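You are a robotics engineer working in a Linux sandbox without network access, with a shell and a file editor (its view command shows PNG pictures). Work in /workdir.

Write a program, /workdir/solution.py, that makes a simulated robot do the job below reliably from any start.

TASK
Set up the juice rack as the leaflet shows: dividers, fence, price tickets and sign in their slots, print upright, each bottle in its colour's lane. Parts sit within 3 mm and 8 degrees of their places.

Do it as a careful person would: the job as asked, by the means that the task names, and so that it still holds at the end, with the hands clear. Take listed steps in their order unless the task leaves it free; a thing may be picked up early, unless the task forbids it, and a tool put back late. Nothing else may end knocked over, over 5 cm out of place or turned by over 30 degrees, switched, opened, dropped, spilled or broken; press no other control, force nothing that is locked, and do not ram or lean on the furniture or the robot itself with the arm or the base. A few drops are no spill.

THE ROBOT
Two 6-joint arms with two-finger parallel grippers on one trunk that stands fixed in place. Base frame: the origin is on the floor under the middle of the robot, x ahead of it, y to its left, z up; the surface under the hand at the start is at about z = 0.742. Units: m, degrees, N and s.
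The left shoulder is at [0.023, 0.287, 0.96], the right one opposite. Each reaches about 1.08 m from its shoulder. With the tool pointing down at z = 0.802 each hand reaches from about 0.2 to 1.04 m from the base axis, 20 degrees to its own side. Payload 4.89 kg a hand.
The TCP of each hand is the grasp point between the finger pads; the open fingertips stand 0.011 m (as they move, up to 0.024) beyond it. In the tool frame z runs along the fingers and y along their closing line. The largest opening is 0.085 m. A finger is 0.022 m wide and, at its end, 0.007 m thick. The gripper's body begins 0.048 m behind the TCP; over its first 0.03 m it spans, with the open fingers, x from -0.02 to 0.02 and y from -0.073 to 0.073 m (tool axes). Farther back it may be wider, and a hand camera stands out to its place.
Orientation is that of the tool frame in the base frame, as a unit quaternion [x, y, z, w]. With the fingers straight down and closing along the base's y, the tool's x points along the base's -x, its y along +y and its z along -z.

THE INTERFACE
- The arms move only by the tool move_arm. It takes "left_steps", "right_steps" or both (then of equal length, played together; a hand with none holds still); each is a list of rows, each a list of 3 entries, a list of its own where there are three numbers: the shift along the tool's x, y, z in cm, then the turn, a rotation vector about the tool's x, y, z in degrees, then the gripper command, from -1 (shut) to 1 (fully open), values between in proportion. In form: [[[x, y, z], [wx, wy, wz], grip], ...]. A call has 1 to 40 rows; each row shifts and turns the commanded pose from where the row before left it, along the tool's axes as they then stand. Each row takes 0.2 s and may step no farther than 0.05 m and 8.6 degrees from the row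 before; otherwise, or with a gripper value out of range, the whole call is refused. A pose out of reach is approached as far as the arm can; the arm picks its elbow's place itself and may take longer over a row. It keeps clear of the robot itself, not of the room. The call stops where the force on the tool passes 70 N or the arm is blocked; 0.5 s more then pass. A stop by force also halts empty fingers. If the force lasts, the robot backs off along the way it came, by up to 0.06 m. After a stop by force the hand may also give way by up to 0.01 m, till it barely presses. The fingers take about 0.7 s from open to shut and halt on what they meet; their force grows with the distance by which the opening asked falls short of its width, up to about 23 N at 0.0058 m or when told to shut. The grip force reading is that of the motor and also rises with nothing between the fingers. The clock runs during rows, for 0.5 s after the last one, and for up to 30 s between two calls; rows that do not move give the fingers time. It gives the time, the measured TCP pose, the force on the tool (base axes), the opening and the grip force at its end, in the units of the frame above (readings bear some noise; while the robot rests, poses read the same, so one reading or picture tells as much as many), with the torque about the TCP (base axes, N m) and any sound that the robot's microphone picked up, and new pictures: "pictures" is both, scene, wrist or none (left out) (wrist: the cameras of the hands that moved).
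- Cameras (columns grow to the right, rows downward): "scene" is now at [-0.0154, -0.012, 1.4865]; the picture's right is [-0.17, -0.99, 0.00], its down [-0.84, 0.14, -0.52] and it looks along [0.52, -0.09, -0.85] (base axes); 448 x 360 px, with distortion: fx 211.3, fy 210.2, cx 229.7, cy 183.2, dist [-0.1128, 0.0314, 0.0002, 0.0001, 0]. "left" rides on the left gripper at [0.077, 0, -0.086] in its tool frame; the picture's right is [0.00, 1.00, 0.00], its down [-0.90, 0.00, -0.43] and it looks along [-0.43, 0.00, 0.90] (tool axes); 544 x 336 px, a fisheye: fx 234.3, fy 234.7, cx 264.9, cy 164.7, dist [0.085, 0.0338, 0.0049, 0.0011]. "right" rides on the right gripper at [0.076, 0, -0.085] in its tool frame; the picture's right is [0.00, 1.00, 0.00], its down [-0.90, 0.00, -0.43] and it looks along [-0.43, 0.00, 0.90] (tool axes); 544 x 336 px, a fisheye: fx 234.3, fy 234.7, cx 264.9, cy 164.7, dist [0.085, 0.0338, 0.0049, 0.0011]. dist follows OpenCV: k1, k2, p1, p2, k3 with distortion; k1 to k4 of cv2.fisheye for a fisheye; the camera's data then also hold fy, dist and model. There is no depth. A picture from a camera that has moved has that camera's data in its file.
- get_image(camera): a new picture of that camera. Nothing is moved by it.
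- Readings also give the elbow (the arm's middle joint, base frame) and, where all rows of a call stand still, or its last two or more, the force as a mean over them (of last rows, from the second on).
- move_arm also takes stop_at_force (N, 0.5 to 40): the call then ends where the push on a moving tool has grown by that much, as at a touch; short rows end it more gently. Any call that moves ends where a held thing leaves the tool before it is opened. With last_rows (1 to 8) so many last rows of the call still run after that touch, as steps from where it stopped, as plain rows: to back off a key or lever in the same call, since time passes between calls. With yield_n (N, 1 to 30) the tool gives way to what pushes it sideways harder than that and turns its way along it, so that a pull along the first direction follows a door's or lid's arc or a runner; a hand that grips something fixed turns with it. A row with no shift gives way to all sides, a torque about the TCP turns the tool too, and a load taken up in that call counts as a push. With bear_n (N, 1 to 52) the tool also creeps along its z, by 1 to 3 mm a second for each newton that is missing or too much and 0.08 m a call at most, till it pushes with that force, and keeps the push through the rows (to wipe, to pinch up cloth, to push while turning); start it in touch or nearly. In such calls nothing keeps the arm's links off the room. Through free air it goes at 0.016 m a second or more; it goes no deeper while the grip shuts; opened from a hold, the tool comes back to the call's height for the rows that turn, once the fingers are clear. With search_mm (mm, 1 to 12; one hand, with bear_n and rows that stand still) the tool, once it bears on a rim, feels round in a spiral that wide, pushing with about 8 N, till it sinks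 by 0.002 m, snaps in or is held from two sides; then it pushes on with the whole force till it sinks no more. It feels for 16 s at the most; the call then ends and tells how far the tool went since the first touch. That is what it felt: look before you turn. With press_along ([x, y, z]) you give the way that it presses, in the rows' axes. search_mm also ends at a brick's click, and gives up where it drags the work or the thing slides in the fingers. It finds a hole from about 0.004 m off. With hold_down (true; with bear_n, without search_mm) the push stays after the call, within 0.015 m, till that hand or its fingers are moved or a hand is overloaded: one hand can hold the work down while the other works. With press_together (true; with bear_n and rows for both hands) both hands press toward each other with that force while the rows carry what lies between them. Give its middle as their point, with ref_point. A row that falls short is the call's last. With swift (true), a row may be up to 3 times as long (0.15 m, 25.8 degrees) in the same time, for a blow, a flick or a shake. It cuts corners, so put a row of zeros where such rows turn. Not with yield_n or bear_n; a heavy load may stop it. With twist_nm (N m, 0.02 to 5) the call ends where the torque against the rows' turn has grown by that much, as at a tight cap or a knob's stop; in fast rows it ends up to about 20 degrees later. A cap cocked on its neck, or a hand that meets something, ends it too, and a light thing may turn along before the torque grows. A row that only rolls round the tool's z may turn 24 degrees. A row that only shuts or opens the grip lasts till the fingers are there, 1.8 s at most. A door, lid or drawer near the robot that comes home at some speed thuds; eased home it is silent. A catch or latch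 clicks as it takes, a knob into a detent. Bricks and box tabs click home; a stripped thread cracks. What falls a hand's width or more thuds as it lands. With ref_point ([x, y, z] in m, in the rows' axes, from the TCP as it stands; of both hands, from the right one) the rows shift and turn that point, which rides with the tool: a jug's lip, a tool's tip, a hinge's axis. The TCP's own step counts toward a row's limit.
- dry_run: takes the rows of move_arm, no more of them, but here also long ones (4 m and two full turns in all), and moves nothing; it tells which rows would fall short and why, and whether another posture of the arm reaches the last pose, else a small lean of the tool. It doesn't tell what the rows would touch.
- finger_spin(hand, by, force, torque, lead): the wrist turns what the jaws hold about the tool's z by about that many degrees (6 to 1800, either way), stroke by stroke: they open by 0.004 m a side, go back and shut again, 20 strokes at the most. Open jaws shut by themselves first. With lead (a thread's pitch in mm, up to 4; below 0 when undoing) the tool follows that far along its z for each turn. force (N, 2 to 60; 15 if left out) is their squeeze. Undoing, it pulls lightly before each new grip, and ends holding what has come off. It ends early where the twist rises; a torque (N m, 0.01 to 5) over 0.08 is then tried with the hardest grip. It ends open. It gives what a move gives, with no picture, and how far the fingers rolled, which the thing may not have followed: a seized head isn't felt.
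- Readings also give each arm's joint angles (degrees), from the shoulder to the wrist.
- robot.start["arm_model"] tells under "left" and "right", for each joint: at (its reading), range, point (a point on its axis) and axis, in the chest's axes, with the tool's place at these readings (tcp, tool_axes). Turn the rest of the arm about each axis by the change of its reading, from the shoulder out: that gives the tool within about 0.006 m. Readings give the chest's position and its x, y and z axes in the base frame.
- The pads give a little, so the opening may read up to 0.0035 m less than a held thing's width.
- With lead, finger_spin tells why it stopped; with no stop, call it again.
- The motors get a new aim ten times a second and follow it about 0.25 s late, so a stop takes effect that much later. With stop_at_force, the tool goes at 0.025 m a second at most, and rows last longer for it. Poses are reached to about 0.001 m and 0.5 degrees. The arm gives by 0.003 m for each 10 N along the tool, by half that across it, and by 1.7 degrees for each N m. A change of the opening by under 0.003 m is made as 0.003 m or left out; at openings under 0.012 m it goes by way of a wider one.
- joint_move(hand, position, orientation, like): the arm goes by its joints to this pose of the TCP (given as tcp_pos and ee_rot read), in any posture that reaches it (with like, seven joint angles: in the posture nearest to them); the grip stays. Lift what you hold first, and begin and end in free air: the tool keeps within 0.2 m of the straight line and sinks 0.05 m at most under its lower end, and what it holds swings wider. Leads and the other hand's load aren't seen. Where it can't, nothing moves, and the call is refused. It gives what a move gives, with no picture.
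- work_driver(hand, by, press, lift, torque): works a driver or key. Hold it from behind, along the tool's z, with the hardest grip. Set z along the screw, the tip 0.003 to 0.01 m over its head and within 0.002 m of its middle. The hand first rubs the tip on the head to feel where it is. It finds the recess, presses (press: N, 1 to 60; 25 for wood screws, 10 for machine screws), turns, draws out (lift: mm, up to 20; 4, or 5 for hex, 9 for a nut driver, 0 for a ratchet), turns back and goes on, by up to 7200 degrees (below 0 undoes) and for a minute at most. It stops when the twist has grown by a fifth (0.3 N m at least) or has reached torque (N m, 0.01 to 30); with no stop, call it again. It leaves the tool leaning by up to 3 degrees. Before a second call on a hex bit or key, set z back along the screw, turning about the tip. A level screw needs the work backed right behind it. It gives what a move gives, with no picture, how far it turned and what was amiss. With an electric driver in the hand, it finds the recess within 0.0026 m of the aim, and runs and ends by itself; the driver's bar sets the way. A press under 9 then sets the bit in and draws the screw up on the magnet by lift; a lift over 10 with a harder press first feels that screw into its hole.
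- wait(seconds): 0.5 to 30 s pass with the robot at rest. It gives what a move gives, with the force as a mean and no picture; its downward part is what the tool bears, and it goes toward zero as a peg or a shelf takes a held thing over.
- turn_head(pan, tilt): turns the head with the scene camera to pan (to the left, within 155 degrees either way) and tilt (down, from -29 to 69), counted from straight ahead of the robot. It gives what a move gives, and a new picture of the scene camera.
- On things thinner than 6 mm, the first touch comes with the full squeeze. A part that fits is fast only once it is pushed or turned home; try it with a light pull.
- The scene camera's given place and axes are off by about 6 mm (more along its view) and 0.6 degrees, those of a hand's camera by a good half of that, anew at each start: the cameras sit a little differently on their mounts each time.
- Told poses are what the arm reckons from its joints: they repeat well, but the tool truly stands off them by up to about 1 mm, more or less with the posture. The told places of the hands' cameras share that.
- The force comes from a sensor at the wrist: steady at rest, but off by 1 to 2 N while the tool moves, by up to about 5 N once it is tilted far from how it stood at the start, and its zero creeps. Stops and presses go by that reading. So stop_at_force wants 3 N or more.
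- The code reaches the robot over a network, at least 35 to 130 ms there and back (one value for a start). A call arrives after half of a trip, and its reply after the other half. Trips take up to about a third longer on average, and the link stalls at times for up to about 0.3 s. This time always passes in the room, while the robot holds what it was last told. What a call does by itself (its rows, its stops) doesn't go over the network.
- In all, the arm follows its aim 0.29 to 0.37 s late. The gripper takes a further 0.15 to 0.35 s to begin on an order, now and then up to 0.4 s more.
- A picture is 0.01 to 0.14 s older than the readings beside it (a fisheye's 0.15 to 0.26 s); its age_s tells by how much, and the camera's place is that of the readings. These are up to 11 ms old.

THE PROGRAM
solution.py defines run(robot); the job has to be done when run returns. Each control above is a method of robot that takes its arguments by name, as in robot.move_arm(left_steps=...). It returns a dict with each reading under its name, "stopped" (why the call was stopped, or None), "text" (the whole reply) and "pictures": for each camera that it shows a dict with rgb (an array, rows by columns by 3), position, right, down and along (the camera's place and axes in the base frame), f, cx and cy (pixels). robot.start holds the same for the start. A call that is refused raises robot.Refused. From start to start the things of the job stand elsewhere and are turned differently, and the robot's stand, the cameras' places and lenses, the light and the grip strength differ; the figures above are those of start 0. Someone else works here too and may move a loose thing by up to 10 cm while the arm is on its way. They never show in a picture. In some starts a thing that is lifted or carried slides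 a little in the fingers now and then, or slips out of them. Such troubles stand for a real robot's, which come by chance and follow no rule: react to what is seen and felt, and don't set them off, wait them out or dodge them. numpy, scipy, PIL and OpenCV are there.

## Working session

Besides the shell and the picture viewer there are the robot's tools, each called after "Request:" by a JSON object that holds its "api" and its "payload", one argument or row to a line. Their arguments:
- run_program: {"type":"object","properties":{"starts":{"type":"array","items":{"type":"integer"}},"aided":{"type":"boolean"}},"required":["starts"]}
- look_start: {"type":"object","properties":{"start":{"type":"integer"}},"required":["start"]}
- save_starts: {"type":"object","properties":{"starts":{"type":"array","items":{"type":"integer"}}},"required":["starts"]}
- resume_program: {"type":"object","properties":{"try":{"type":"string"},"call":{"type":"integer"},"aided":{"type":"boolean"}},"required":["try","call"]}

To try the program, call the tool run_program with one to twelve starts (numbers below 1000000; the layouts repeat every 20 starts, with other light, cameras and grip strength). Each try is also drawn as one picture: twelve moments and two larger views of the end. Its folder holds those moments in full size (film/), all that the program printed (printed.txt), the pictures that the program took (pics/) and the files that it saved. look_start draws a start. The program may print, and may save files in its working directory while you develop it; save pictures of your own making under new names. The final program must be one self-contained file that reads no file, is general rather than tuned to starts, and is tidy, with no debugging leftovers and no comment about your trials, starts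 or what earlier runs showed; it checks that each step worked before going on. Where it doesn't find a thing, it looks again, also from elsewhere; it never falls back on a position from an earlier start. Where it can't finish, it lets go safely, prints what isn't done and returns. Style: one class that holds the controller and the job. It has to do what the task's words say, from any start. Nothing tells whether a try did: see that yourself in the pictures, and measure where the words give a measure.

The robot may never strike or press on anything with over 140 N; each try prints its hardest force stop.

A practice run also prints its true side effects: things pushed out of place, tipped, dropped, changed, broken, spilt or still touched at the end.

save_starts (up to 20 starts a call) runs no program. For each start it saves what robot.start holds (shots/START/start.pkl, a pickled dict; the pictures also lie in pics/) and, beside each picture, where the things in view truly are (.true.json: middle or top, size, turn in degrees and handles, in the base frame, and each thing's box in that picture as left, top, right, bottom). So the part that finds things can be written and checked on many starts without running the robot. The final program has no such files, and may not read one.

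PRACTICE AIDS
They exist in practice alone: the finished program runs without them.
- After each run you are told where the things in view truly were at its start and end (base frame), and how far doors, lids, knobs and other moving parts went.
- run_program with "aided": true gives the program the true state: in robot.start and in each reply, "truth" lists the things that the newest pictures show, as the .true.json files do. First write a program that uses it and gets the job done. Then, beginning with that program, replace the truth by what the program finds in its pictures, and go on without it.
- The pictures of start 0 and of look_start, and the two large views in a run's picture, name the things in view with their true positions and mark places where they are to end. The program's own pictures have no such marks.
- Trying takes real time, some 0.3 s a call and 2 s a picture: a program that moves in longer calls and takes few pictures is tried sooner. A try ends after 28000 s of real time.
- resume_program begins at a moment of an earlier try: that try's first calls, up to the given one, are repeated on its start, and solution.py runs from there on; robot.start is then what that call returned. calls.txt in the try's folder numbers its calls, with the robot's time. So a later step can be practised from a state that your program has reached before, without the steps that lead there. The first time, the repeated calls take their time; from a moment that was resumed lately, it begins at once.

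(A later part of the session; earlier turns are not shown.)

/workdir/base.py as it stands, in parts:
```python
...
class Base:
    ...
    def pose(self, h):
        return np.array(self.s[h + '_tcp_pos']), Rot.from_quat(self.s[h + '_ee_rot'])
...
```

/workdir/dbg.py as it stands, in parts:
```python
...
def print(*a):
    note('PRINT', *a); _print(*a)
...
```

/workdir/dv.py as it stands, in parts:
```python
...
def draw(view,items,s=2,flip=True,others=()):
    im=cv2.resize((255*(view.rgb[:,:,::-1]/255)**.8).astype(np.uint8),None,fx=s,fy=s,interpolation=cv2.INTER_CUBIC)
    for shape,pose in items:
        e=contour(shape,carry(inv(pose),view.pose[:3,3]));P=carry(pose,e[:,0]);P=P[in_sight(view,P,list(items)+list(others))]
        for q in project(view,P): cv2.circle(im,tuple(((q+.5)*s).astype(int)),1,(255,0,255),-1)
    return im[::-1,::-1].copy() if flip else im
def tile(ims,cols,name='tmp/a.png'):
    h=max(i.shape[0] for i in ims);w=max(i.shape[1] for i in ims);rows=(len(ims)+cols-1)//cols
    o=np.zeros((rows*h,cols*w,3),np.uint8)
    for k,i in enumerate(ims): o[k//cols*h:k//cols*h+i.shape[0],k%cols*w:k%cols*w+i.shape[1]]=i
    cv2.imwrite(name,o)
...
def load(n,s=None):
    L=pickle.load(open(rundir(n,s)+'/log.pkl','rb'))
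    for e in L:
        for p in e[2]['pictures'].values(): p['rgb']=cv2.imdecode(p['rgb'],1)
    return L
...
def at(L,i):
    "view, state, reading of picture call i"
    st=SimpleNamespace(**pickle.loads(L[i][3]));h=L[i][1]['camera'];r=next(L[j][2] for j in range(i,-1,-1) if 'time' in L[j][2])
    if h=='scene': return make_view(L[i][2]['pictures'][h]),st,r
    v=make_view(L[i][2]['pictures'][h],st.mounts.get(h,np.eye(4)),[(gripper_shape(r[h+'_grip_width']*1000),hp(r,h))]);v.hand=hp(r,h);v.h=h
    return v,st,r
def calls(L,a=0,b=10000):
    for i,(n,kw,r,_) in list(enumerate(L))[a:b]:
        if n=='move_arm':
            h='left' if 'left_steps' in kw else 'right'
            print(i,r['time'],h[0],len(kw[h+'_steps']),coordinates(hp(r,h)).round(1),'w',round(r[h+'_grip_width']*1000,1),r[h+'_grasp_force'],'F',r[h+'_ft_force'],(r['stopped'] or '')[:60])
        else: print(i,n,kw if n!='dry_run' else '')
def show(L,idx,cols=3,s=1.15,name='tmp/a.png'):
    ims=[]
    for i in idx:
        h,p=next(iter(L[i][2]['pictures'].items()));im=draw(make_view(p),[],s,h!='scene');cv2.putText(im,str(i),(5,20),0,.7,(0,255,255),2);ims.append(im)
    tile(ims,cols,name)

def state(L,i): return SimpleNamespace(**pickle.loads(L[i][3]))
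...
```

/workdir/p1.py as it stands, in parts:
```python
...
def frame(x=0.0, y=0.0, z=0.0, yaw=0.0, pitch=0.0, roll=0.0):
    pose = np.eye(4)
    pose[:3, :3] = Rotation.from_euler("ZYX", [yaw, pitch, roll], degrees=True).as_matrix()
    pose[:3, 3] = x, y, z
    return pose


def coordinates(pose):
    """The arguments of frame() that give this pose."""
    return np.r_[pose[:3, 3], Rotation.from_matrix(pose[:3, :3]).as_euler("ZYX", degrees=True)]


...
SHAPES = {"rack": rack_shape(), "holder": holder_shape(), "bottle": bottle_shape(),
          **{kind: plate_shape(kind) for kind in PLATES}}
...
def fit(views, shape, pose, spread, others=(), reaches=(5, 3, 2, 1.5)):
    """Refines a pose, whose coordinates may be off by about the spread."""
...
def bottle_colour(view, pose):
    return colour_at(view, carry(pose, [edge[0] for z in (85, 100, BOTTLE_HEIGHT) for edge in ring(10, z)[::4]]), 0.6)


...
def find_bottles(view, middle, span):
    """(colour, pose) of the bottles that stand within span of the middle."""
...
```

```bash
cd /workdir && cat dv.py res.py tr.py t7.py; ls; ls runs
```

```text
import pickle,time,json,glob,os,sys
from p1 import *
np.set_printoptions(suppress=True,precision=2,linewidth=170)
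def hand_of(view):
    c=np.eye(4);c[:3,:3]=np.array([[0,1,0],[-.903,0,-.4295],[-.4295,0,.903]]).T;c[:3,3]=76.5,0,-85.5
    return view.told@inv(c)@TOOL_TO_HAND
def vw(p,mount=np.eye(4),w=85):
    v=make_view(p,mount)
    if p['model']=='fisheye': v.blockers=[(gripper_shape(w),hand_of(v))]
    return v
def draw(view,items,s=2,flip=True,others=()):
    im=cv2.resize((255*(view.rgb[:,:,::-1]/255)**.8).astype(np.uint8),None,fx=s,fy=s,interpolation=cv2.INTER_CUBIC)
    for shape,pose in items:
        e=contour(shape,carry(inv(pose),view.pose[:3,3]));P=carry(pose,e[:,0]);P=P[in_sight(view,P,list(items)+list(others))]
        for q in project(view,P): cv2.circle(im,tuple(((q+.5)*s).astype(int)),1,(255,0,255),-1)
    return im[::-1,::-1].copy() if flip else im
def tile(ims,cols,name='tmp/a.png'):
    h=max(i.shape[0] for i in ims);w=max(i.shape[1] for i in ims);rows=(len(ims)+cols-1)//cols
    o=np.zeros((rows*h,cols*w,3),np.uint8)
    for k,i in enumerate(ims): o[k//cols*h:k//cols*h+i.shape[0],k%cols*w:k%cols*w+i.shape[1]]=i
    cv2.imwrite(name,o)
def rundir(n,s=None): return glob.glob(f'/workdir/runs/{int(n):03d}_'+('*' if s is None else f'start{s}'))[0]
def load(n,s=None):
    L=pickle.load(open(rundir(n,s)+'/log.pkl','rb'))
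    for e in L:
        for p in e[2]['pictures'].values(): p['rgb']=cv2.imdecode(p['rgb'],1)
    return L
def hp(r,h):
    pose=frame(*np.array(r[h+'_tcp_pos'])*1000);pose[:3,:3]=Rotation.from_quat(r[h+'_ee_rot']).as_matrix();return pose@TOOL_TO_HAND
def at(L,i):
    "view, state, reading of picture call i"
    st=SimpleNamespace(**pickle.loads(L[i][3]));h=L[i][1]['camera'];r=next(L[j][2] for j in range(i,-1,-1) if 'time' in L[j][2])
    if h=='scene': return make_view(L[i][2]['pictures'][h]),st,r
    v=make_view(L[i][2]['pictures'][h],st.mounts.get(h,np.eye(4)),[(gripper_shape(r[h+'_grip_width']*1000),hp(r,h))]);v.hand=hp(r,h);v.h=h
    return v,st,r
def calls(L,a=0,b=10000):
    for i,(n,kw,r,_) in list(enumerate(L))[a:b]:
        if n=='move_arm':
            h='left' if 'left_steps' in kw else 'right'
            print(i,r['time'],h[0],len(kw[h+'_steps']),coordinates(hp(r,h)).round(1),'w',round(r[h+'_grip_width']*1000,1),r[h+'_grasp_force'],'F',r[h+'_ft_force'],(r['stopped'] or '')[:60])
        else: print(i,n,kw if n!='dry_run' else '')
def show(L,idx,cols=3,s=1.15,name='tmp/a.png'):
    ims=[]
    for i in idx:
        h,p=next(iter(L[i][2]['pictures'].items()));im=draw(make_view(p),[],s,h!='scene');cv2.putText(im,str(i),(5,20),0,.7,(0,255,255),2);ims.append(im)
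    tile(ims,cols,name)

def state(L,i): return SimpleNamespace(**pickle.loads(L[i][3]))
def inhand(L,a=1,b=10000):
    r=L[0][2]
    for i,e in list(enumerate(L))[a:b]:
        if 'time' not in e[2]: continue
        r=e[2];st=state(L,i)
        if not st.held: continue
        h=st.hand;H=hp(r,h);k=st.held.kind;ht=PLATES[k][2] if k in PLATES else 115
        exp=carry(H@st.held.in_hand,(0,0,ht/2))
        T=[t for t in r.get('truth',[]) if k in t['name']]
        if not T: print(i,k,'no truth');continue
        t=min(T,key=lambda t:norm(np.array(t['centre'])*1000-exp))
        d=(np.array(t['centre'])*1000-exp)@H[:3,:3]
        print(i,r['time'],k,'z',round(H[2,3],1),'off',d.round(1),'tilt',t.get('tilt'),t['foot_top_z'],'w',round(r[h+'_grip_width']*1000,1),'F',r[h+'_ft_force'],(r['stopped'] or '')[:50])
"usage: res.py run start call script.py  -> builds solution.py that resumes with the job's state and runs script(job)"
import sys,base64
from dv import *
n,s,c,script=sys.argv[1:5]
L=pickle.load(open(rundir(n,s)+'/log.pkl','rb'));c=int(c)
k=c+1 if L[c+1][0]=='get_image' else c
src=''.join(open(f).read() for f in ('p1.py','p2.py','dbg.py'))
src+=f"\n_STATE={base64.b64encode(L[k][3])!r}\n"+open(script).read()+'''
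def _resume(self):
    import base64
    vars(self).update(_pk.loads(base64.b64decode(_STATE)))
    if abs(coordinates(inv(self.aim) @ self.hand_pose())).max() > 1.5: self.aim = self.hand_pose()
    script(self)
_job_run = JuiceRackJob.run
JuiceRackJob.run = _resume
'''
open('solution.py','w').write(src);print(os.path.basename(rundir(n,s)),c,L[c][0])
import json,pickle,numpy as np
def things(s):
    out=[];seen=set()
    for c in ('scene','left','right'):
        for x in json.load(open(f'/workdir/shots/{s}/pics/000_{c}.true.json'))['things']:
            k=(x['name'],tuple(x['centre']))
            if k not in seen: seen.add(k);out.append(x)
    return out
def start(s): return pickle.load(open(f'/workdir/shots/{s}/start.pkl','rb'))
import solution as S, pickle, time
from solution import *
S.note=lambda *a: out.append(a)
R=pickle.load(open('tmp/layouts.pkl','rb'))
for s,(m,rack,hold) in R.items():
    j=JuiceRackJob.__new__(JuiceRackJob);j.rack=rack;j.holder=hold;j.held=None;j.placed=[];out=[];t=time.time()
    j.stock=[SimpleNamespace(kind=k,colour=c,pose=hold@frame(x,y,4)) for (k,x,y),c in zip(HOLDER_SLOTS,[None]*4+['pink','green','yellow'])]
    for k,c,p in LEAFLET:
        st=SimpleNamespace(kind=k,colour=c,place=p)
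        if k!='bottle':
            part=next(q for q in j.stock if (q.kind,q.colour)==(k,c));j.plate_grip(part,st);j.stock=[q for q in j.stock if q is not part]
        j.placed.append(st)
    S._print(s,round(time.time()-t,1),[(o[0],round(float(o[2]),1),o[3].round().tolist()) for o in out if o[2]<5.9])
base.py
dbg.py
dv.py
e1.py
e2.py
fit0.py
m1.py
m2.py
mk.sh
p1.py
p2.py
pics
res.py
runs
shots
solution.py
start0
t1.py
t2.py
t3.py
t4.py
t5.py
t6.py
t7.py
tmp
tr.py
up.py
vis0.py
002_start1
003_start0
004_start0
005_start0
006_start0
006_start7
007_start0
008_start0
009_start0
010_start0
011_start0
012_start0
012_start1
012_start2
012_start3
012_start4
012_start7
```

```bash
cd /workdir && for s in 0 2 7; do echo == $s; grep -n -B6 -A2 "fell short" runs/012_start$s/notes.txt | cut -c1-220; done; ls runs/012_start0
```

```text
== 0
42-[56]       above None [ 3.63 26.39] [0.3, 0.5, 0.4] TRUE [-0.8  0.5 32. ] 4 [0.773, 0.85]
43-[57] STOP stopped in row 18 (left hand): the force on the tool changed by as much as was asked; the commanded pose now l
44-[57]       floor None [3.38 0.19] [0.3, -0.4, 0.6] TRUE [-0.6 -0.5  5. ] 4 [0.747, 0.824]
45-[58] STOP stopped in row 8 (left hand): the force on the tool changed by as much as was asked; the commanded pose now li
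46-[58]       end True [-0.33  0.69] [-0.7, -0.6, 0.0] TRUE [ 2.3 -0.1  6. ] 4 [0.747, 0.825]
47-[59]       down False [ 3.99 -5.31] [-1.9, 0.9, 7.3] TRUE [ 0.4 -0.4  0. ] 0 [0.747, 0.813]
48:[60] PRINT fence: the arm fell short
49-[63] survey rack [496.94 -21.65 741.42  -6.48   0.     0.  ] 0.61
50-[67] holder [418.69 170.48 741.95  -0.05   0.     0.  ] 0.72
== 2
28-[39]    rack [-0.12 -0.22  0.03 -0.17] 0.45 0.53
29-[39]       above None [ 4.87 27.69] [-0.1, -0.2, 0.6] TRUE [-1.8  0.8 34. ] 6 [0.776, 0.844]
30-[40]       floor None [ 4.54 -0.91] [-0.6, 0.4, 5.1] TRUE [-2.  -0.2  5. ] 6 [0.747, 0.816]
31-[41] STOP stopped in row 13 (left hand): the force on the tool changed by as much as was asked; the commanded pose now l
32-[41]       end True [1.15 0.29] [-1.0, -0.5, -0.5] TRUE [1.1 0.3 6. ] 7 [0.748, 0.817]
33-[42]       down False [ 7.17 -6.01] [-1.9, 0.0, 4.6] TRUE [-1.  -0.4  0. ] 0 [0.747, 0.805]
34:[43] PRINT divider: the arm fell short
35-[46] survey rack [538.91 -23.78 742.55 100.29   0.     0.  ] 0.76
36-[50] holder [419.83 170.43 741.85   0.07   0.     0.  ] 0.78
== 7
35-[47] fence grip 6.0 [-0.   -0.39 68.24  0.    0.    0.36]
36-[49] fence seen [ 0.91  0.19 -0.   -0.05  0.    0.06] 0.83
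37-[51]    width 2.7
38-[54]    rack [-0.   -0.09  0.1  -0.15] 0.79 0.88
39-[56]    rack [0.31 0.05 0.09 0.05] 0.42 0.79
40-[56]       above None [ 5.37 27.34] [0.4, 0.0, -0.6] TRUE [-5.  -0.4 33. ] 4 [0.774, 0.852]
41:[57] PRINT fence: the arm fell short
42-[59] survey rack [493.99  -1.6  741.78 -88.43   0.     0.  ] 0.8
43-[61]    rack [0.03 0.01 0.08 0.01] 0.75 0.87
--
45-[63]       above None [ 4.57 25.24] [0.1, -0.1, -0.5] TRUE [-4.7 -0.2 31. ] 3 [0.772, 0.849]
46-[64] STOP stopped in row 18 (left hand): the force on the tool changed by as much as was asked; the commanded pose now l
47-[64]       floor None [4.27 0.14] [0.4, 0.4, 1.2] TRUE [-3.7 -0.2  6. ] 4 [0.747, 0.824]
48-[65] STOP stopped in row 12 (left hand): the force on the tool changed by as much as was asked; the commanded pose now l
49-[65]       end True [-1.73  0.54] [-0.2, 1.8, -0.3] TRUE [ 2.3 -0.4  6. ] 4 [0.747, 0.824]
50-[66]       down False [ 1.97 -5.36] [-1.1, 2.1, 6.8] TRUE [ 0.3 -0.4  0. ] 0 [0.747, 0.813]
51:[67] PRINT fence: the arm fell short
52-[70] survey rack [494.12  -1.69 741.66 -88.39   0.     0.  ] 0.81
53-[74] holder [445.63 197.87 741.96  -2.27   0.     0.  ] 0.7
calls.txt
film
film.png
log.pkl
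notes.txt
pics
printed.txt
solution.py
```

```bash
cd /workdir && grep -v "rack \[" runs/012_start4/notes.txt | grep -v "above\|floor\| end \|STOP the push" | cut -c1-200
```

```text
[9] calib left [0.81, 0.8, 0.61, 0.36] [-3.52  2.1   8.21 -0.35 -0.16 -0.27] [582.64   0.92 742.05 168.88   0.     0.  ] 0.64
[13] holder [536.99 192.29 741.87  -1.81   0.     0.  ] 0.69
[13]    divider None [-0.53  0.01 -0.02 -0.01 -0.04  0.  ] 0.81
[13]    divider None [-0.05 -0.1  -0.49 -0.05 -0.07  0.04] 0.91
[13]    fence None [ 0.06 -0.06 -0.18  0.09 -0.1  -0.04] 0.93
[13]    sign None [-0.17  0.06  0.38 -0.08  0.25 -0.01] 0.66
[13]    ticket pink [ 0.4  -0.12  0.04  0.01 -0.22  0.05] 0.61
[13]    ticket green [ 1.19  0.12 -0.84 -0.04  0.03 -0.05] 0.72
[13]    ticket yellow [ 0.09 -0.1  -0.55  0.02 -0.23  0.16] 0.75
[13] divider grip 6.0 [ 0.    0.   60.24  0.    0.   -0.  ]
[15] divider seen [ 0.24 -0.2   0.   -0.06  0.    0.04] 0.97
[17]    width 2.8
[23] STOP stopped in row 18 (left hand): the force on the tool changed by as much as was asked; the commanded pose now l
[24] STOP stopped in row 8 (left hand): the force on the tool changed by as much as was asked; the commanded pose now li
[25] STOP stopped in row 12 (left hand): the force on the tool changed by as much as was asked; the commanded pose now l
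[25]       down True [ 7.62 -5.22] [0.0, 0.1, 0.8] TRUE [-0.3 -0.7  0. ] 0 [0.747, 0.805]
[30]    check [ 0.72  0.08 -0.81 -0.02 -0.11 -0.2 ] 0.86 TRUE [0.3 0.7 0. ] 0 [0.747, 0.805]
[30] divider grip 6.0 [ 0.    0.04 60.24 -0.    0.   -0.04]
[32] divider seen [ 0.23 -0.    0.    0.24  0.    0.03] 0.97
[34]    width 2.8
[40] STOP stopped in row 18 (left hand): the force on the tool changed by as much as was asked; the commanded pose now l
[41] STOP stopped in row 9 (left hand): the force on the tool changed by as much as was asked; the commanded pose now li
[42] STOP stopped in row 12 (left hand): the force on the tool changed by as much as was asked; the commanded pose now l
[42]       down True [ 6.82 -5.67] [0.4, -0.1, 0.0] TRUE [-0.6 -1.   0. ] 0 [0.747, 0.805]
[47]    check [ 0.16  0.08  0.16  0.03 -0.23 -0.07] 0.96 TRUE [0.6 1.  0. ] 0 [0.747, 0.805]
[47] fence grip 6.0 [ 0.   -0.04 68.24 -0.    0.    0.04]
[49] fence seen [ 0.09 -0.07 -0.   -0.03  0.    0.15] 0.79
[51]    width 3.2
[58] STOP stopped in row 12 (left hand): the force on the tool changed by as much as was asked; the commanded pose now l
[59] STOP stopped in row 11 (left hand): the force on the tool changed by as much as was asked; the commanded pose now l
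[59]       down True [ 3.55 -5.87] [-0.5, 0.2, 0.4] TRUE [1.  0.5 0. ] 0 [0.747, 0.813]
[64]    check [-0.65  0.11 -0.6  -0.03  0.04 -0.61] 0.93 TRUE [-1.  -0.5  0. ] 0 [0.747, 0.813]
[73] calib right [0.41, 0.64, 0.6, 0.7] [-0.9   0.89  2.72  0.3   0.13 -0.31] [583.27   0.32 741.94 168.57   0.     0.  ] 0.26
[73] PRINT green bottle: the views of the rack disagree
[81] calib right [0.41, 0.67, 0.6, 0.69] [-1.28  1.02  2.93  0.12  0.25 -0.3 ] [583.21   0.58 741.94 168.8    0.     0.  ] 0.36
[81] yellow [ 406.86 -147.51  747.24]
[81] yellow [ 469.38 -213.46  746.19]
[81] pink [ 532.06 -147.72  746.53]
[81] pink [ 406.53 -213.57  745.37]
[81] green [ 532.26 -213.69  745.62]
[81] green [ 469.29 -147.45  746.53]
[83] green bottle seen [-0.27  0.09 -0.   -0.    0.    0.  ] 0.74
[85]    width 28.8
[90]    in hand [-1.45 -0.13 -0.25 -0.    0.46 -0.13] 0.71 TRUE [ 1.5  0.1 -0.2] 0 [0.772, 0.887]
[91] STOP stopped in row 10 (right hand): the force on the tool changed by as much as was asked; the commanded pose now 
[91]    down True [ 0.6  -0.47 -0.    0.3   0.    0.  ] [-0.5, -0.3, 0.7]
[94]    check [-0.1   1.88  0.   -0.    0.    0.  ] 0.7 TRUE [-1.2  1.9 -0.5] 0 [0.758, 0.873]
[97] yellow bottle seen [-0.62  0.44  0.    0.    0.    0.  ] 0.82
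[99]    width 28.8
[104]    in hand [-0.24  0.21 -0.6  -0.    0.01  0.01] 0.6 TRUE [ 1.   0.7 -0.2] 0 [0.772, 0.887]
[105] STOP stopped in row 10 (right hand): the force on the tool changed by as much as was asked; the commanded pose now 
[105]    down True [-0.63 -1.03  0.3  -0.1  -0.07  0.07] [-0.2, -0.7, -0.8]
[108]    check [ 0.86  0.45 -0.01 -0.    0.    0.  ] 0.74 TRUE [-0.5  0.2 -0.5] 0 [0.758, 0.873]
[111] pink bottle seen [-0.17 -0.31  0.   -0.    0.    0.  ] 0.8
[113]    width 28.8
[118]    in hand [-1.66 -0.06  0.53 -0.    0.13 -0.21] 0.68 TRUE [1.1 0.9 0.1] 0 [0.771, 0.887]
[119] STOP stopped in row 10 (right hand): the force on the tool changed by as much as was asked; the commanded pose now 
[119]    down True [ 0.21 -0.03 -0.1   0.3   0.07 -0.02] [-0.8, -1.3, 0.5]
[122]    check [ 0.3   0.01  0.   -0.    0.    0.  ] 0.85 TRUE [-1.  -1.  -0.5] 0 [0.758, 0.873]
[125] green bottle seen [-0.39  0.2   0.   -0.    0.    0.  ] 0.75
[127]    width 28.8
[132]    in hand [-1.39 -0.27  1.03 -0.    0.52  0.1 ] 0.75 TRUE [ 0.5 -0.2 -0. ] 0 [0.772, 0.887]
[133] STOP stopped in row 10 (right hand): the force on the tool changed by as much as was asked; the commanded pose now 
[133]    down True [-0.42 -0.81 -0.1  -0.33 -0.   -0.02] [-0.5, -0.3, 1.0]
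[136]    check [0.79 0.62 0.01 0.   0.   0.  ] 0.78 TRUE [-0.8  0.2 -0.5] 0 [0.758, 0.873]
[139] yellow bottle seen [-0.6  -0.02 -0.    0.    0.    0.  ] 0.77
[141]    width 28.8
[146]    in hand [ 0.24 -0.46  0.3   0.   -0.31 -0.28] 0.73 TRUE [ 2.1  0.5 -0.3] 0 [0.772, 0.887]
[147] STOP stopped in row 10 (right hand): the force on the tool changed by as much as was asked; the commanded pose now 
[147]    down True [-0.34 -0.9   0.4  -0.14  0.09 -0.03] [0.0, -0.2, -0.9]
[150]    check [0.23 1.15 0.02 0.   0.   0.  ] 0.84 TRUE [-1.6  0.5 -0.5] 0 [0.758, 0.873]
[153] pink bottle seen [-0.27  0.18  0.    0.    0.    0.  ] 0.75
[155]    width 28.8
[160]    in hand [-0.7   0.67  1.15  0.   -0.44  0.24] 0.76 TRUE [ 0.3  1.  -0. ] 1 [0.772, 0.888]
[161] STOP stopped in row 10 (right hand): the force on the tool changed by as much as was asked; the commanded pose now 
[161]    down True [ 0.72 -0.43 -0.1  -0.24 -0.02 -0.23] [-0.6, -0.5, 1.2]
[164]    check [-0.23  2.38  0.01 -0.    0.    0.  ] 0.74 TRUE [-1.2  1.6 -0.5] 0 [0.758, 0.873]
[166] green ticket grip 2.75 [-0.   -0.04 52.24  0.    0.    0.05]
[168] green ticket seen [-0.29 -0.2  -0.   -0.22  0.    0.03] 0.75
[170]    width 2.0
[176] STOP stopped in row 13 (left hand): the force on the tool changed by as much as was asked; the commanded pose now l
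[177] STOP stopped in row 11 (left hand): the force on the tool changed by as much as was asked; the commanded pose now l
[178] STOP stopped in row 8 (left hand): the force on the tool changed by as much as was asked; the commanded pose now li
[178]       down True [ 1.76 -4.31] [-0.4, 0.3, -0.4] TRUE [0.4 5.1 5. ] 15 [0.753, 0.794]
[184]    check [-1.31 -0.52 -1.81  0.08 -0.04  3.16] 0.85 TRUE [-1.1 -1.1  0. ] 5 [0.747, 0.789]
[184] yellow ticket grip 3.01 [-0.    0.13 52.24  0.    0.   -0.16]
[186] yellow ticket seen [ 0.02  0.1   0.   -0.19  0.   -0.  ] 0.83
[188]    width 2.0
[194] STOP stopped in row 13 (left hand): the force on the tool changed by as much as was asked; the commanded pose now l
[195] STOP stopped in row 11 (left hand): the force on the tool changed by as much as was asked; the commanded pose now l
[196] STOP stopped in row 8 (left hand): the force on the tool changed by as much as was asked; the commanded pose now li
[196]       down True [ 2.45 -4.28] [-0.5, -0.3, -0.3] TRUE [1.6 4.8 5. ] 15 [0.752, 0.794]
[202]    check [-0.58 -0.99 -0.12 -0.02 -0.1   3.97] 0.87 TRUE [-0.2 -1.4  0. ] 5 [0.747, 0.789]
[202] pink ticket grip 3.61 [ 0.    0.04 52.24 -0.    0.   -0.05]
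[204] pink ticket seen [-0.25  0.09 -0.    0.37  0.   -0.03] 0.85
[206]    width 2.0
[212] STOP stopped in row 14 (left hand): the force on the tool changed by as much as was asked; the commanded pose now l
[213] STOP stopped in row 8 (left hand): the force on the tool changed by as much as was asked; the commanded pose now li
[214] STOP stopped in row 8 (left hand): the force on the tool changed by as much as was asked; the commanded pose now li
[214]       down True [ 2.91 -3.45] [-0.1, -0.5, -0.5] TRUE [-0.1  4.4  5. ] 15 [0.752, 0.794]
[220]    check [ 0.36 -0.59 -0.73 -0.01  0.23  2.68] 0.65 TRUE [0.1 0.7 0. ] 0 [0.747, 0.789]
[220] sign grip 6.0 [ 0.   -0.01 72.24 -0.    0.    0.01]
[222] sign seen [ 0.07 -0.34  0.    0.44  0.    0.  ] 0.94
[224]    width 2.8
[226] STOP stopped in row 5 (left hand): the held thing left the tool; the commanded pose is now the measured one
[226] PRINT sign: the sign left the fingers
[232] holder [536.92 192.37 741.9   -1.83   0.     0.  ] 0.62
[232]    divider None [ 1.   -0.36 -1.15 -0.03  0.02 -5.7 ] 0.41
[232]    divider None [-0.68  0.84 11.43 -0.04  0.04 -1.77] 0.52
[232]    fence None [-1.35  0.71 12.   -0.16  0.25  4.08] 0.56
[232]    sign None [-0.83  0.39 -0.48 -0.02 -0.04  4.44] 0.75
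[232]    ticket None [ 1.22  0.77 -1.64 -0.05 -0.12  0.96] 0.5
[232]    ticket None [ 0.71 -0.13 -0.58  0.01  0.06  0.62] 0.36
[232]    ticket None [ 0.52 -0.4  -1.07  0.01  0.1   3.98] 0.39
[232] sign grip 6.0 [ 0.    5.17 72.04  0.    0.   -4.44]
[234] sign seen [ 0.48 -0.4  -0.   -0.03  0.   -0.06] 0.81
[235] STOP stopped in row 18 (left hand): the force on the tool changed by as much as was asked; the commanded pose now l
[235] PRINT sign: the hand met something on its way
[242] holder [536.97 192.24 741.94  -1.83   0.     0.  ] 0.61
[242]    divider None [ 0.5  -0.27 -0.03 -0.03 -0.04 -5.19] 0.38
[242]    divider None [-0.82  0.68 11.38 -0.03  0.08 -1.81] 0.48
[242]    fence None [-1.37  0.71 12.14 -0.2   0.25  4.2 ] 0.55
[242]    sign None [-0.74  0.38 -0.3  -0.06 -0.    4.92] 0.81
[242]    ticket None [ 1.45  0.8  -1.36 -0.    0.28  0.9 ] 0.49
[242]    ticket None [ 1.14 -0.53 -0.17  0.02  0.17 -2.81] 0.33
[242]    ticket None [ 1.02  0.24 -0.39  0.01 -0.09  5.43] 0.43
[242] sign grip 6.0 [-0.    5.73 71.99  0.    0.   -4.92]
[244] sign seen [ 0.23 -0.05 -0.    0.08  0.   -0.08] 0.89
[245] STOP stopped in row 18 (left hand): the force on the tool changed by as much as was asked; the commanded pose now l
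[245] PRINT sign: the hand met something on its way
```

```bash
cd /workdir && cat > tmp/q.py <<'E'
import sys; sys.path.insert(0,'/workdir')
from dv import *
L=load(12,4);calls(L,220,246)
for i in (221,223,224,225,226,233,235,245):
    print(i,[ {k:t.get(k) for k in ('name','centre','turn','tilt','foot_top_z')} for t in L[i][2].get('truth',[]) if 'sign' in t['name']])
print(L[235][2]['text'][:900])
show(L,[222,232,234,244],2,1.5)
L=load(12,0);calls(L,55,62)
for i in (58,59,60,61): print(i,coordinates(state(L,i).aim))
L=load(12,7);calls(L,54,58)
for i in (55,56,57,58): print(i,coordinates(state(L,i).aim))
print(L[57][2]['text'][:1200])
E
python tmp/q.py
```

```text
220 get_image {'camera': 'left'}
221 478.7 l 7 [588.7 236.  916.4  -1.8   0.2  -0.1] w 11.6 0.1 F [0.4, 0.0, -0.4] 
222 get_image {'camera': 'left'}
223 483.8 l 21 [588.7 235.9 818.2  -1.7   0.2  -0.1] w 11.6 0.0 F [0.4, -0.1, 0.1] 
224 485.1 l 1 [588.7 235.8 818.2  -1.7   0.2  -0.2] w 2.8 20.5 F [0.3, -0.5, 0.1] 
225 486.6 l 4 [588.8 236.  833.9  -1.7   0.2  -0.1] w 2.8 21.3 F [0.4, -0.1, -0.9] 
226 488.0 l 22 [588.  236.1 926.9  -1.7   0.1  -0.1] w 0.0 20.9 F [0.3, -0.2, -0.4] stopped in row 5 (left hand): the held thing left the tool; 
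227 491.4 l 13 [480.7 213.6 996.6  59.9  14.9  -0.1] w 85.2 0.0 F [-0.4, -0.1, -0.9] 
228 get_image {'camera': 'left'}
229 496.0 l 11 [515.9 182.7 941.2  -1.5  15.1  -0.2] w 85.2 0.1 F [-0.4, 0.5, -0.4] 
230 get_image {'camera': 'left'}
231 498.2 l 7 [559.5 321.7 942.   -1.3  15.1   0.1] w 85.2 0.0 F [-0.2, 0.1, -0.9] 
232 get_image {'camera': 'left'}
233 504.3 l 6 [587.2 235.5 916.3  -1.9  -0.1   0.1] w 11.6 0.0 F [-0.3, -0.2, -0.3] 
234 get_image {'camera': 'left'}
235 508.6 l 21 [588.3 235.3 839.5  -1.9  -0.1   0.1] w 11.6 0.1 F [-0.1, -0.1, 0.8] stopped in row 18 (left hand): the force on the tool changed
236 510.2 l 4 [587.6 235.4 916.1  -1.9  -0.1   0.1] w 11.6 0.0 F [0.1, 0.1, -0.5] 
237 514.5 l 14 [481.1 213.9 997.2  59.7  14.8  -0.2] w 84.8 0.1 F [-0.6, -0.1, -1.0] 
238 get_image {'camera': 'left'}
239 519.0 l 11 [516.6 182.1 941.3  -1.6  15.2   0. ] w 84.8 0.0 F [-0.5, 0.7, -0.3] 
240 get_image {'camera': 'left'}
241 521.2 l 7 [561.3 321.1 941.9  -1.6  15.2   0. ] w 84.8 0.0 F [-0.6, 0.0, -0.6] 
242 get_image {'camera': 'left'}
243 526.6 l 6 [587.5 235.5 916.2  -2.1  -0.1  -0.1] w 12.0 0.0 F [0.3, 0.1, -0.3] 
244 get_image {'camera': 'left'}
245 530.9 l 21 [588.  235.5 839.7  -2.1  -0.1  -0.1] w 12.0 0.0 F [0.4, 0.0, 0.3] stopped in row 18 (left hand): the force on the tool changed
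221 [{'name': 'red sign', 'centre': [0.588, 0.236, 0.781], 'turn': None, 'tilt': 0, 'foot_top_z': [0.746, 0.816]}]
223 [{'name': 'red sign', 'centre': [0.588, 0.236, 0.781], 'turn': None, 'tilt': 0, 'foot_top_z': [0.746, 0.816]}]
224 [{'name': 'red sign', 'centre': [0.588, 0.236, 0.781], 'turn': None, 'tilt': 0, 'foot_top_z': [0.746, 0.816]}]
225 [{'name': 'red sign', 'centre': [0.588, 0.236, 0.797], 'turn': None, 'tilt': 0, 'foot_top_z': [0.762, 0.832]}]
226 [{'name': 'red sign', 'centre': [0.587, 0.234, 0.781], 'turn': None, 'tilt': 4, 'foot_top_z': [0.746, 0.816]}]
233 [{'name': 'red sign', 'centre': [0.587, 0.234, 0.781], 'turn': None, 'tilt': 4, 'foot_top_z': [0.746, 0.816]}]
235 [{'name': 'red sign', 'centre': [0.587, 0.234, 0.781], 'turn': None, 'tilt': 5, 'foot_top_z': [0.746, 0.816]}]
245 [{'name': 'red sign', 'centre': [0.587, 0.233, 0.781], 'turn': None, 'tilt': 5, 'foot_top_z': [0.746, 0.816]}]
time: 508.6
left_tcp_pos: [0.5883, 0.2353, 0.8395]
left_ee_rot: [0.017, 1.0, 0.001, 0.001]
left_ft_force: [-0.1, -0.1, 0.8]
left_moment: [0.0, -0.03, 0.03]
left_grip_width: 0.0116
left_grasp_force: 0.1
left_joint angles: [5.4, 22.2, 0.0, 111.8, 134.1, 90.1, 3.5]
left_elbow: [0.219, 0.3982, 1.3531]
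right_tcp_pos: [0.4846, -0.4193, 1.0311]
right_ee_rot: [-0.003, 1.0, -0.002, 0.0]
right_ft_force: [-0.4, -0.8, 0.7]
right_moment: [0.11, -0.07, -0.03]
right_grip_width: 0.0848
right_grasp_force: 0.2
right_joint angles: [-18.2, -10.2, 0.0, 115.7, 105.6, 90.2, -18.6]
right_elbow: [-0.009, -0.3901, 1.378]
left joints allow a turn about the tool's z of: [170.0, -170.0]
chest position: [0.0001, 0.0001, 0.96]
chest axes: [[1.0, 0.0, 0.0], [0.0, 1.0, 0.0], [0.0, 0.0, 1.0]]
head pan, tilt: [-12.2, 48.9]
stopped in row 18 (left hand): the force on the tool changed by as much as was asked; the commanded 
55 131.3 l 27 [491.7 -69.8 846.3  -6.3   3.9   0.2] w 2.7 17.7 F [0.3, 0.5, 0.4] 
56 get_image {'camera': 'left'}
57 135.9 l 18 [491.9 -70.2 820.1  -6.4   3.9   0.2] w 3.3 18.0 F [0.3, -0.4, 0.6] stopped in row 18 (left hand): the force on the tool changed
58 138.2 l 16 [495.6 -70.5 820.6  -6.4   4.2  -0. ] w 2.7 17.3 F [-0.7, -0.6, 0.0] stopped in row 8 (left hand): the force on the tool changed 
59 141.1 l 11 [491.3 -70.1 814.6  -6.5   0.2   0.1] w 2.7 17.7 F [-1.9, 0.9, 7.3] 
60 142.9 l 1 [491.3 -70.1 814.7  -6.5   0.2   0.1] w 14.1 0.1 F [-0.1, 0.3, 0.3] 
61 144.8 l 6 [491.8 -69.5 912.6  -6.5   0.2   0.1] w 14.1 0.1 F [0.4, -0.1, 0.0] 
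58 [491.34 -69.56 820.04  -6.5    3.86  -0.  ]
59 [495.66 -70.05 820.4   -6.5    3.86   0.  ]
60 [492.17 -69.65 810.69  -6.5    0.28   0.  ]
61 [491.3  -70.1  814.7   -6.54   0.24   0.1 ]
54 get_image {'camera': 'left'}
55 133.4 l 27 [445.4  -0.9 848.9 -88.7   4.   -0. ] w 2.7 22.1 F [0.4, 0.0, -0.6] 
56 get_image {'camera': 'left'}
57 137.9 l 18 [445.2  -0.9 821.8 -88.6   3.8  -0. ] w 2.7 22.0 F [-0.9, 1.4, 6.8] 
55 [445.27  -1.96 966.7  -88.35   3.84  -0.01]
56 [445.41  -1.91 848.56 -88.54   3.85   0.  ]
57 [445.41  -1.91 848.56 -88.54   3.85   0.  ]
58 [445.2   -0.9  821.8  -88.62   3.81  -0.04]
time: 137.9
left_tcp_pos: [0.4452, -0.0009, 0.8218]
left_ee_rot: [0.698, 0.715, 0.023, -0.024]
left_ft_force: [-0.9, 1.4, 6.8]
left_moment: [-0.04, 0.16, 0.04]
left_grip_width: 0.0027
left_grasp_force: 22.0
left_joint angles: [35.3, 26.2, 0.0, 108.2, 132.1, 93.0, -53.3]
left_elbow: [0.2089, 0.306, 1.3409]
right_tcp_pos: [0.4921, -0.4122, 1.0319]
right_ee_rot: [-0.001, 1.0, 0.0, 0.0]
right_ft_force: [0.7, 0.1, 0.1]
right_moment: [-0.02, 0.1, 0.0]
right_grip_width: 0.0853
right_grasp_force: 0.0
right_joint angles: [-17.0, -9.0, 0.0, 114.7, 105.7, 90.0, -17.1]
right_elbow: [-0.0011, -0.394, 1.38]
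left joints allow a turn about the tool's z of: [120.0, -220.0]
chest position: [0.0, 0.0001, 0.9599]
chest axes: [[1.0, 0.0, 0.0001], [0.0, 1.0, 0.0], [-0.0001, 0.0, 1.0]]
head pan, tilt: [0.6, 56.7]
```

View /workdir/tmp/a.png

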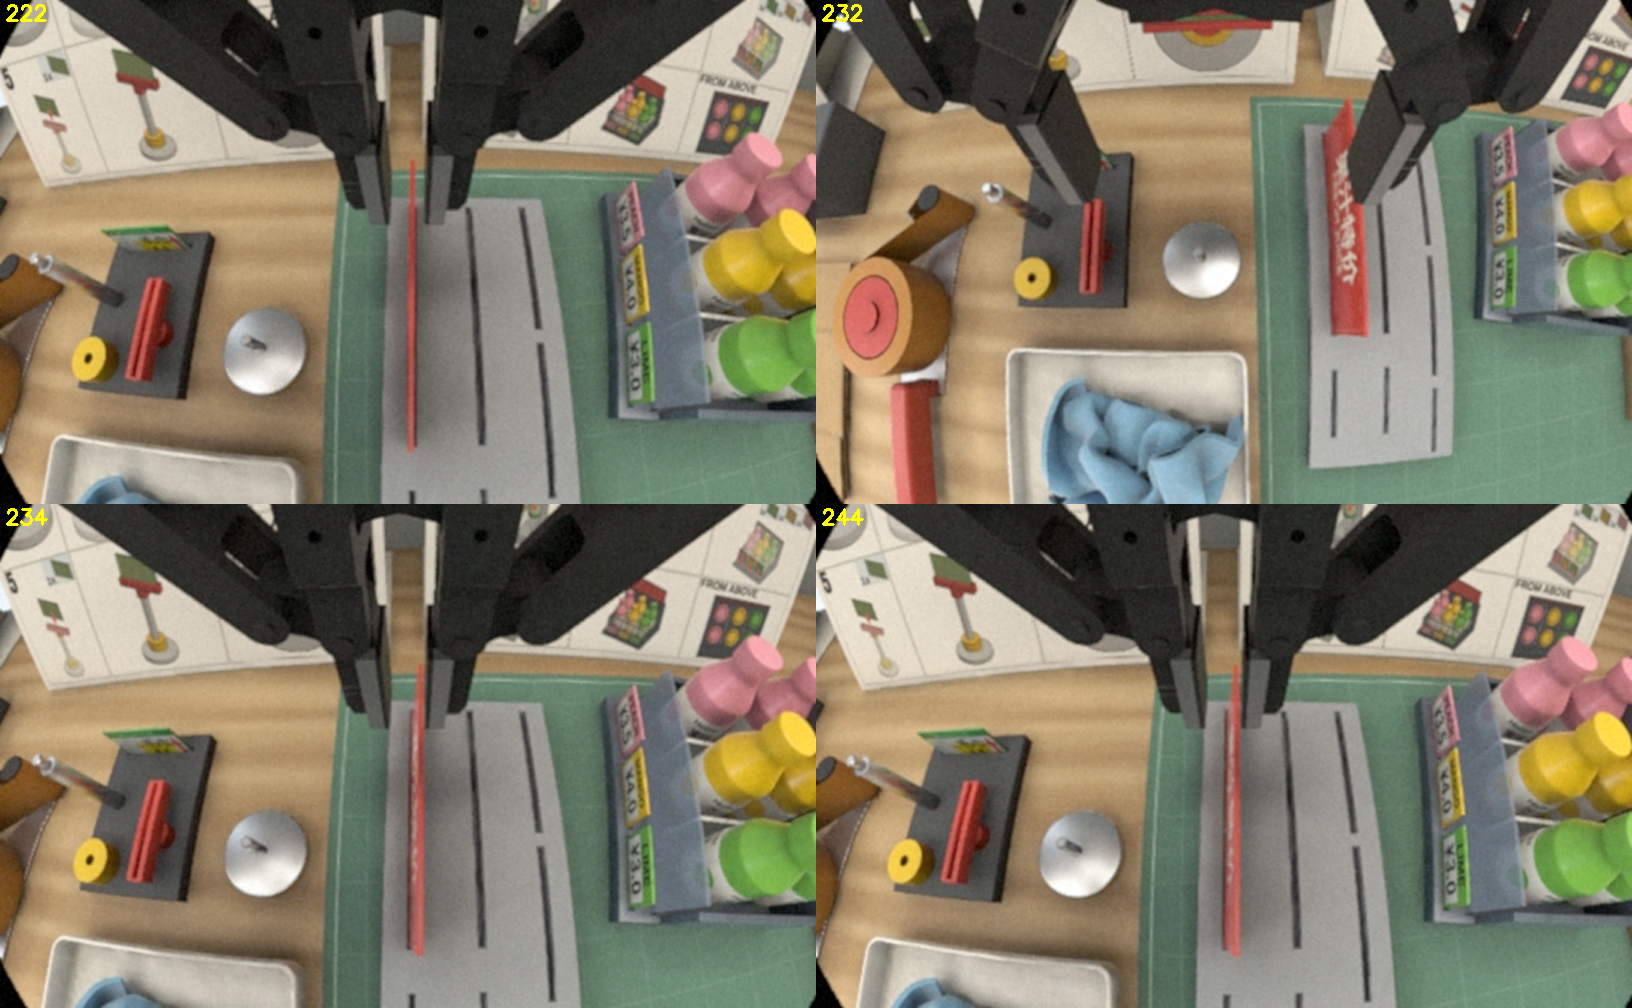

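```bash
cd /workdir && grep -h "rack \[" runs/012_start*/notes.txt | grep -v survey | sed 's/.*rack//' | tr -d '[]' | awk '{print $5, $6, $1, $2, $4}' | sort -n | head -14; echo; grep -h "survey rack" runs/012_start*/notes.txt | awk '{print $NF}' | tr '\n' ' '; echo; for s in 1 3; do grep -A16 "sign grip" runs/012_start$s/notes.txt | grep -v STOP | cut -c1-160; done; tail -n 5 runs/012_start1/printed.txt | cut -c1-300
```

```text
0.14 0.73 0.02 -0.23 -0.02
0.15 0.49 0.44 0.81 0.04
0.18 0.71 0.32 -0.22 0.03
0.2 0.45 -0.12 0.14 0.13
0.2 0.69 -0.04 -0.07 0.05
0.21 0.47 -0.09 0.95 0.11
0.26 0.52 -0.08 -0.27 -0.01
0.3 0.57 -0.15 -0.01 0.03
0.34 0.61 0.54 0.13 0.1
0.35 0.61 0.54 0.11 0.11
0.41 0.69 -0.25 0.22 0.03
0.42 0.55 0.12 0.64 0.06
0.42 0.57 -0. -0.09 -0.1
0.42 0.6 0.21 -0.11 0.08

0.8 0.61 0.62 0.57 0.17 0.25 0.94 0.82 0.87 0.76 0.78 0.72 0.18 0.15 0.91 0.81 0.81 0.41 0.4 0.18 0.17 0.88 0.8 0.81 0.67 0.57 0.57 
[212] sign grip 6.0 [ 0.    0.15 72.24  0.    0.   -0.13]
[214] sign seen [ 0.23 -0.25 -0.   -0.19  0.    0.03] 0.83
[216]    width 2.9
[219]    rack [-0.28  0.65 -0.    0.05] 0.82 0.87
[221]    rack [ 0.55  0.37 -0.   -0.03] 0.72 0.83
[221]       above None [ 5.34 27.36] [-0.3, -0.2, -0.5] TRUE [-2.5 -0.4 34. ] 3 [0.885, 0.965]
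[222]       floor None [ 4.58 -1.74] [0.6, -0.8, 3.1] TRUE [-1.5 -0.   5. ] 4 [0.854, 0.937]
[223]       end True [ 0.53 -1.04] [-1.5, 0.3, -0.7] TRUE [2.6 0.6 5. ] 4 [0.855, 0.937]
[224]       down False [ 4.95 -9.24] [-2.6, 1.6, 3.4] TRUE [ 0.7 -0.2 -3. ] 0 [0.853, 0.923]
[229]    check [-0.73 -1.78  0.13  0.04  0.24  3.72] 0.73 TRUE [ 0.7 -0.2 -3. ] 0 [0.853, 0.923]
[212] sign grip 6.0 [ 0.   -0.08 72.24  0.    0.    0.07]
[214] sign seen [ 0.57 -0.01  0.   -0.05  0.    0.19] 0.89
[216]    width 2.8
[219]    rack [ 0.27  0.4  -0.01  0.  ] 0.61 0.77
[221]    rack [-0.12 -0.24 -0.   -0.21] 0.73 0.88
[221]       above None [ 3.39 26.99] [0.0, 0.5, 0.0] TRUE [-1.3  0.8 32. ] 4 [0.883, 0.964]
[222]       floor None [ 3.69 -0.81] [0.0, 1.9, 6.4] TRUE [-2.  -0.4  4. ] 5 [0.853, 0.937]
[223]       end True [-0.23 -0.71] [-0.2, -0.9, 0.0] TRUE [ 2.2 -0.3  4. ] 4 [0.855, 0.936]
[224]       down False [ 3.82 -8.21] [-0.2, 0.3, 5.2] TRUE [-0.   0.1 -3. ] 0 [0.853, 0.923]
[229]    check [-1.76 -2.37  1.93 -0.05 -0.13  4.14] 0.74 TRUE [-0.   0.1 -3. ] 0 [0.853, 0.923]
[229] PRINT sign: the sign sits 3.5 mm off its place
real 855
```

```bash
cd /workdir && cat > tmp/q.py <<'E'
import sys; sys.path.insert(0,'/workdir')
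from dv import *
L=load(12,7)
idx=[i for i,e in enumerate(L) if e[0]=='get_image' and e[1]['camera']=='right']
print(idx[:8])
st=state(L,idx[5]);v,_,r=at(L,idx[0]);v.pose=v.told@st.mounts['right']
b=find_bottles(v,st.mat+(0,-150,0),250);print([(c,p[:3,3]) for c,p in b])
res=fit([v],SHAPES['bottle'],frame(406,-147,746),(4,4,2,0,0,0),reaches=(3,2,1.5));print(res.pose[:3,3],res.share,res.quality,bottle_colour(v,res.pose))
tile([draw(v,[(SHAPES['bottle'],p) for c,p in b]+[(SHAPES['bottle'],res.pose)],2.5)],1)
print(L[-1][2].get('truth'))
E
python tmp/q.py | cut -c1-1500
```

```text
[83, 85, 87, 89, 91, 96, 98, 102]
[('yellow', array([ 469.56, -212.21,  747.52])), ('pink', array([ 531.18, -146.36,  748.24])), ('pink', array([ 406.85, -212.87,  746.36])), ('green', array([ 469.12, -146.67,  746.93])), ('green', array([ 532.26, -212.45,  745.79]))]
[ 406.73 -147.02  747.07] 0.8974358974358975 0.699855045042317 None
[{'name': 'grey juice rack', 'centre': [0.493, -0.001, 0.804], 'size': [0.192, 0.155, 0.125], 'yaw': -88.0, 'tilt': 0, 'foot_top_z': [0.742, 0.867]}, {'name': 'red sign', 'centre': [0.563, 0.0, 0.888], 'size': [0.176, 0.003, 0.07], 'yaw': -88.0, 'tilt': 3, 'foot_top_z': [0.853, 0.923]}, {'name': 'clear fence', 'centre': [0.445, -0.003, 0.78], 'size': [0.176, 0.003, 0.066], 'yaw': -88.0, 'tilt': 0, 'foot_top_z': [0.747, 0.813]}, {'name': 'white divider', 'centre': [0.503, -0.031, 0.776], 'size': [0.1, 0.003, 0.058], 'yaw': 2.0, 'tilt': 0, 'foot_top_z': [0.747, 0.805]}, {'name': 'white divider', 'centre': [0.502, 0.029, 0.776], 'size': [0.1, 0.003, 0.058], 'yaw': 2.0, 'tilt': 0, 'foot_top_z': [0.747, 0.805]}, {'name': 'pink price ticket', 'centre': [0.424, 0.057, 0.768], 'size': [0.052, 0.002, 0.042], 'yaw': -88.0, 'tilt': 0, 'foot_top_z': [0.747, 0.789]}, {'name': 'yellow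 price ticket', 'centre': [0.425, -0.004, 0.768], 'size': [0.052, 0.002, 0.042], 'yaw': -88.0, 'tilt': 0, 'foot_top_z': [0.747, 0.789]}, {'name': 'green price ticket', 'centre': [0.428, -0.063, 0.768], 'size': [0.052, 0.002, 0.042], 'yaw': -88.0, 'tilt': 0, 'foot_top_z': [0.747, 0.789]}, {'name': 'pink juice bottle', 'centre': [0.531, 0.06, 0.815], 'size': [0.046, 0.046, 0.115], 'yaw': -111.0, 'tilt': 0, 'foot_top_z': [0.758, 0.873]}, {'name': 'pink juice bottle', 'centre': [0.475, 0.059, 0.815], 'size': [0.046, 0.046, 0.115], 'yaw': -98.0, 'tilt': 0, 'foot_top_z': [0.758, 0.873]}, {'name': 'yellow juice bottl
```

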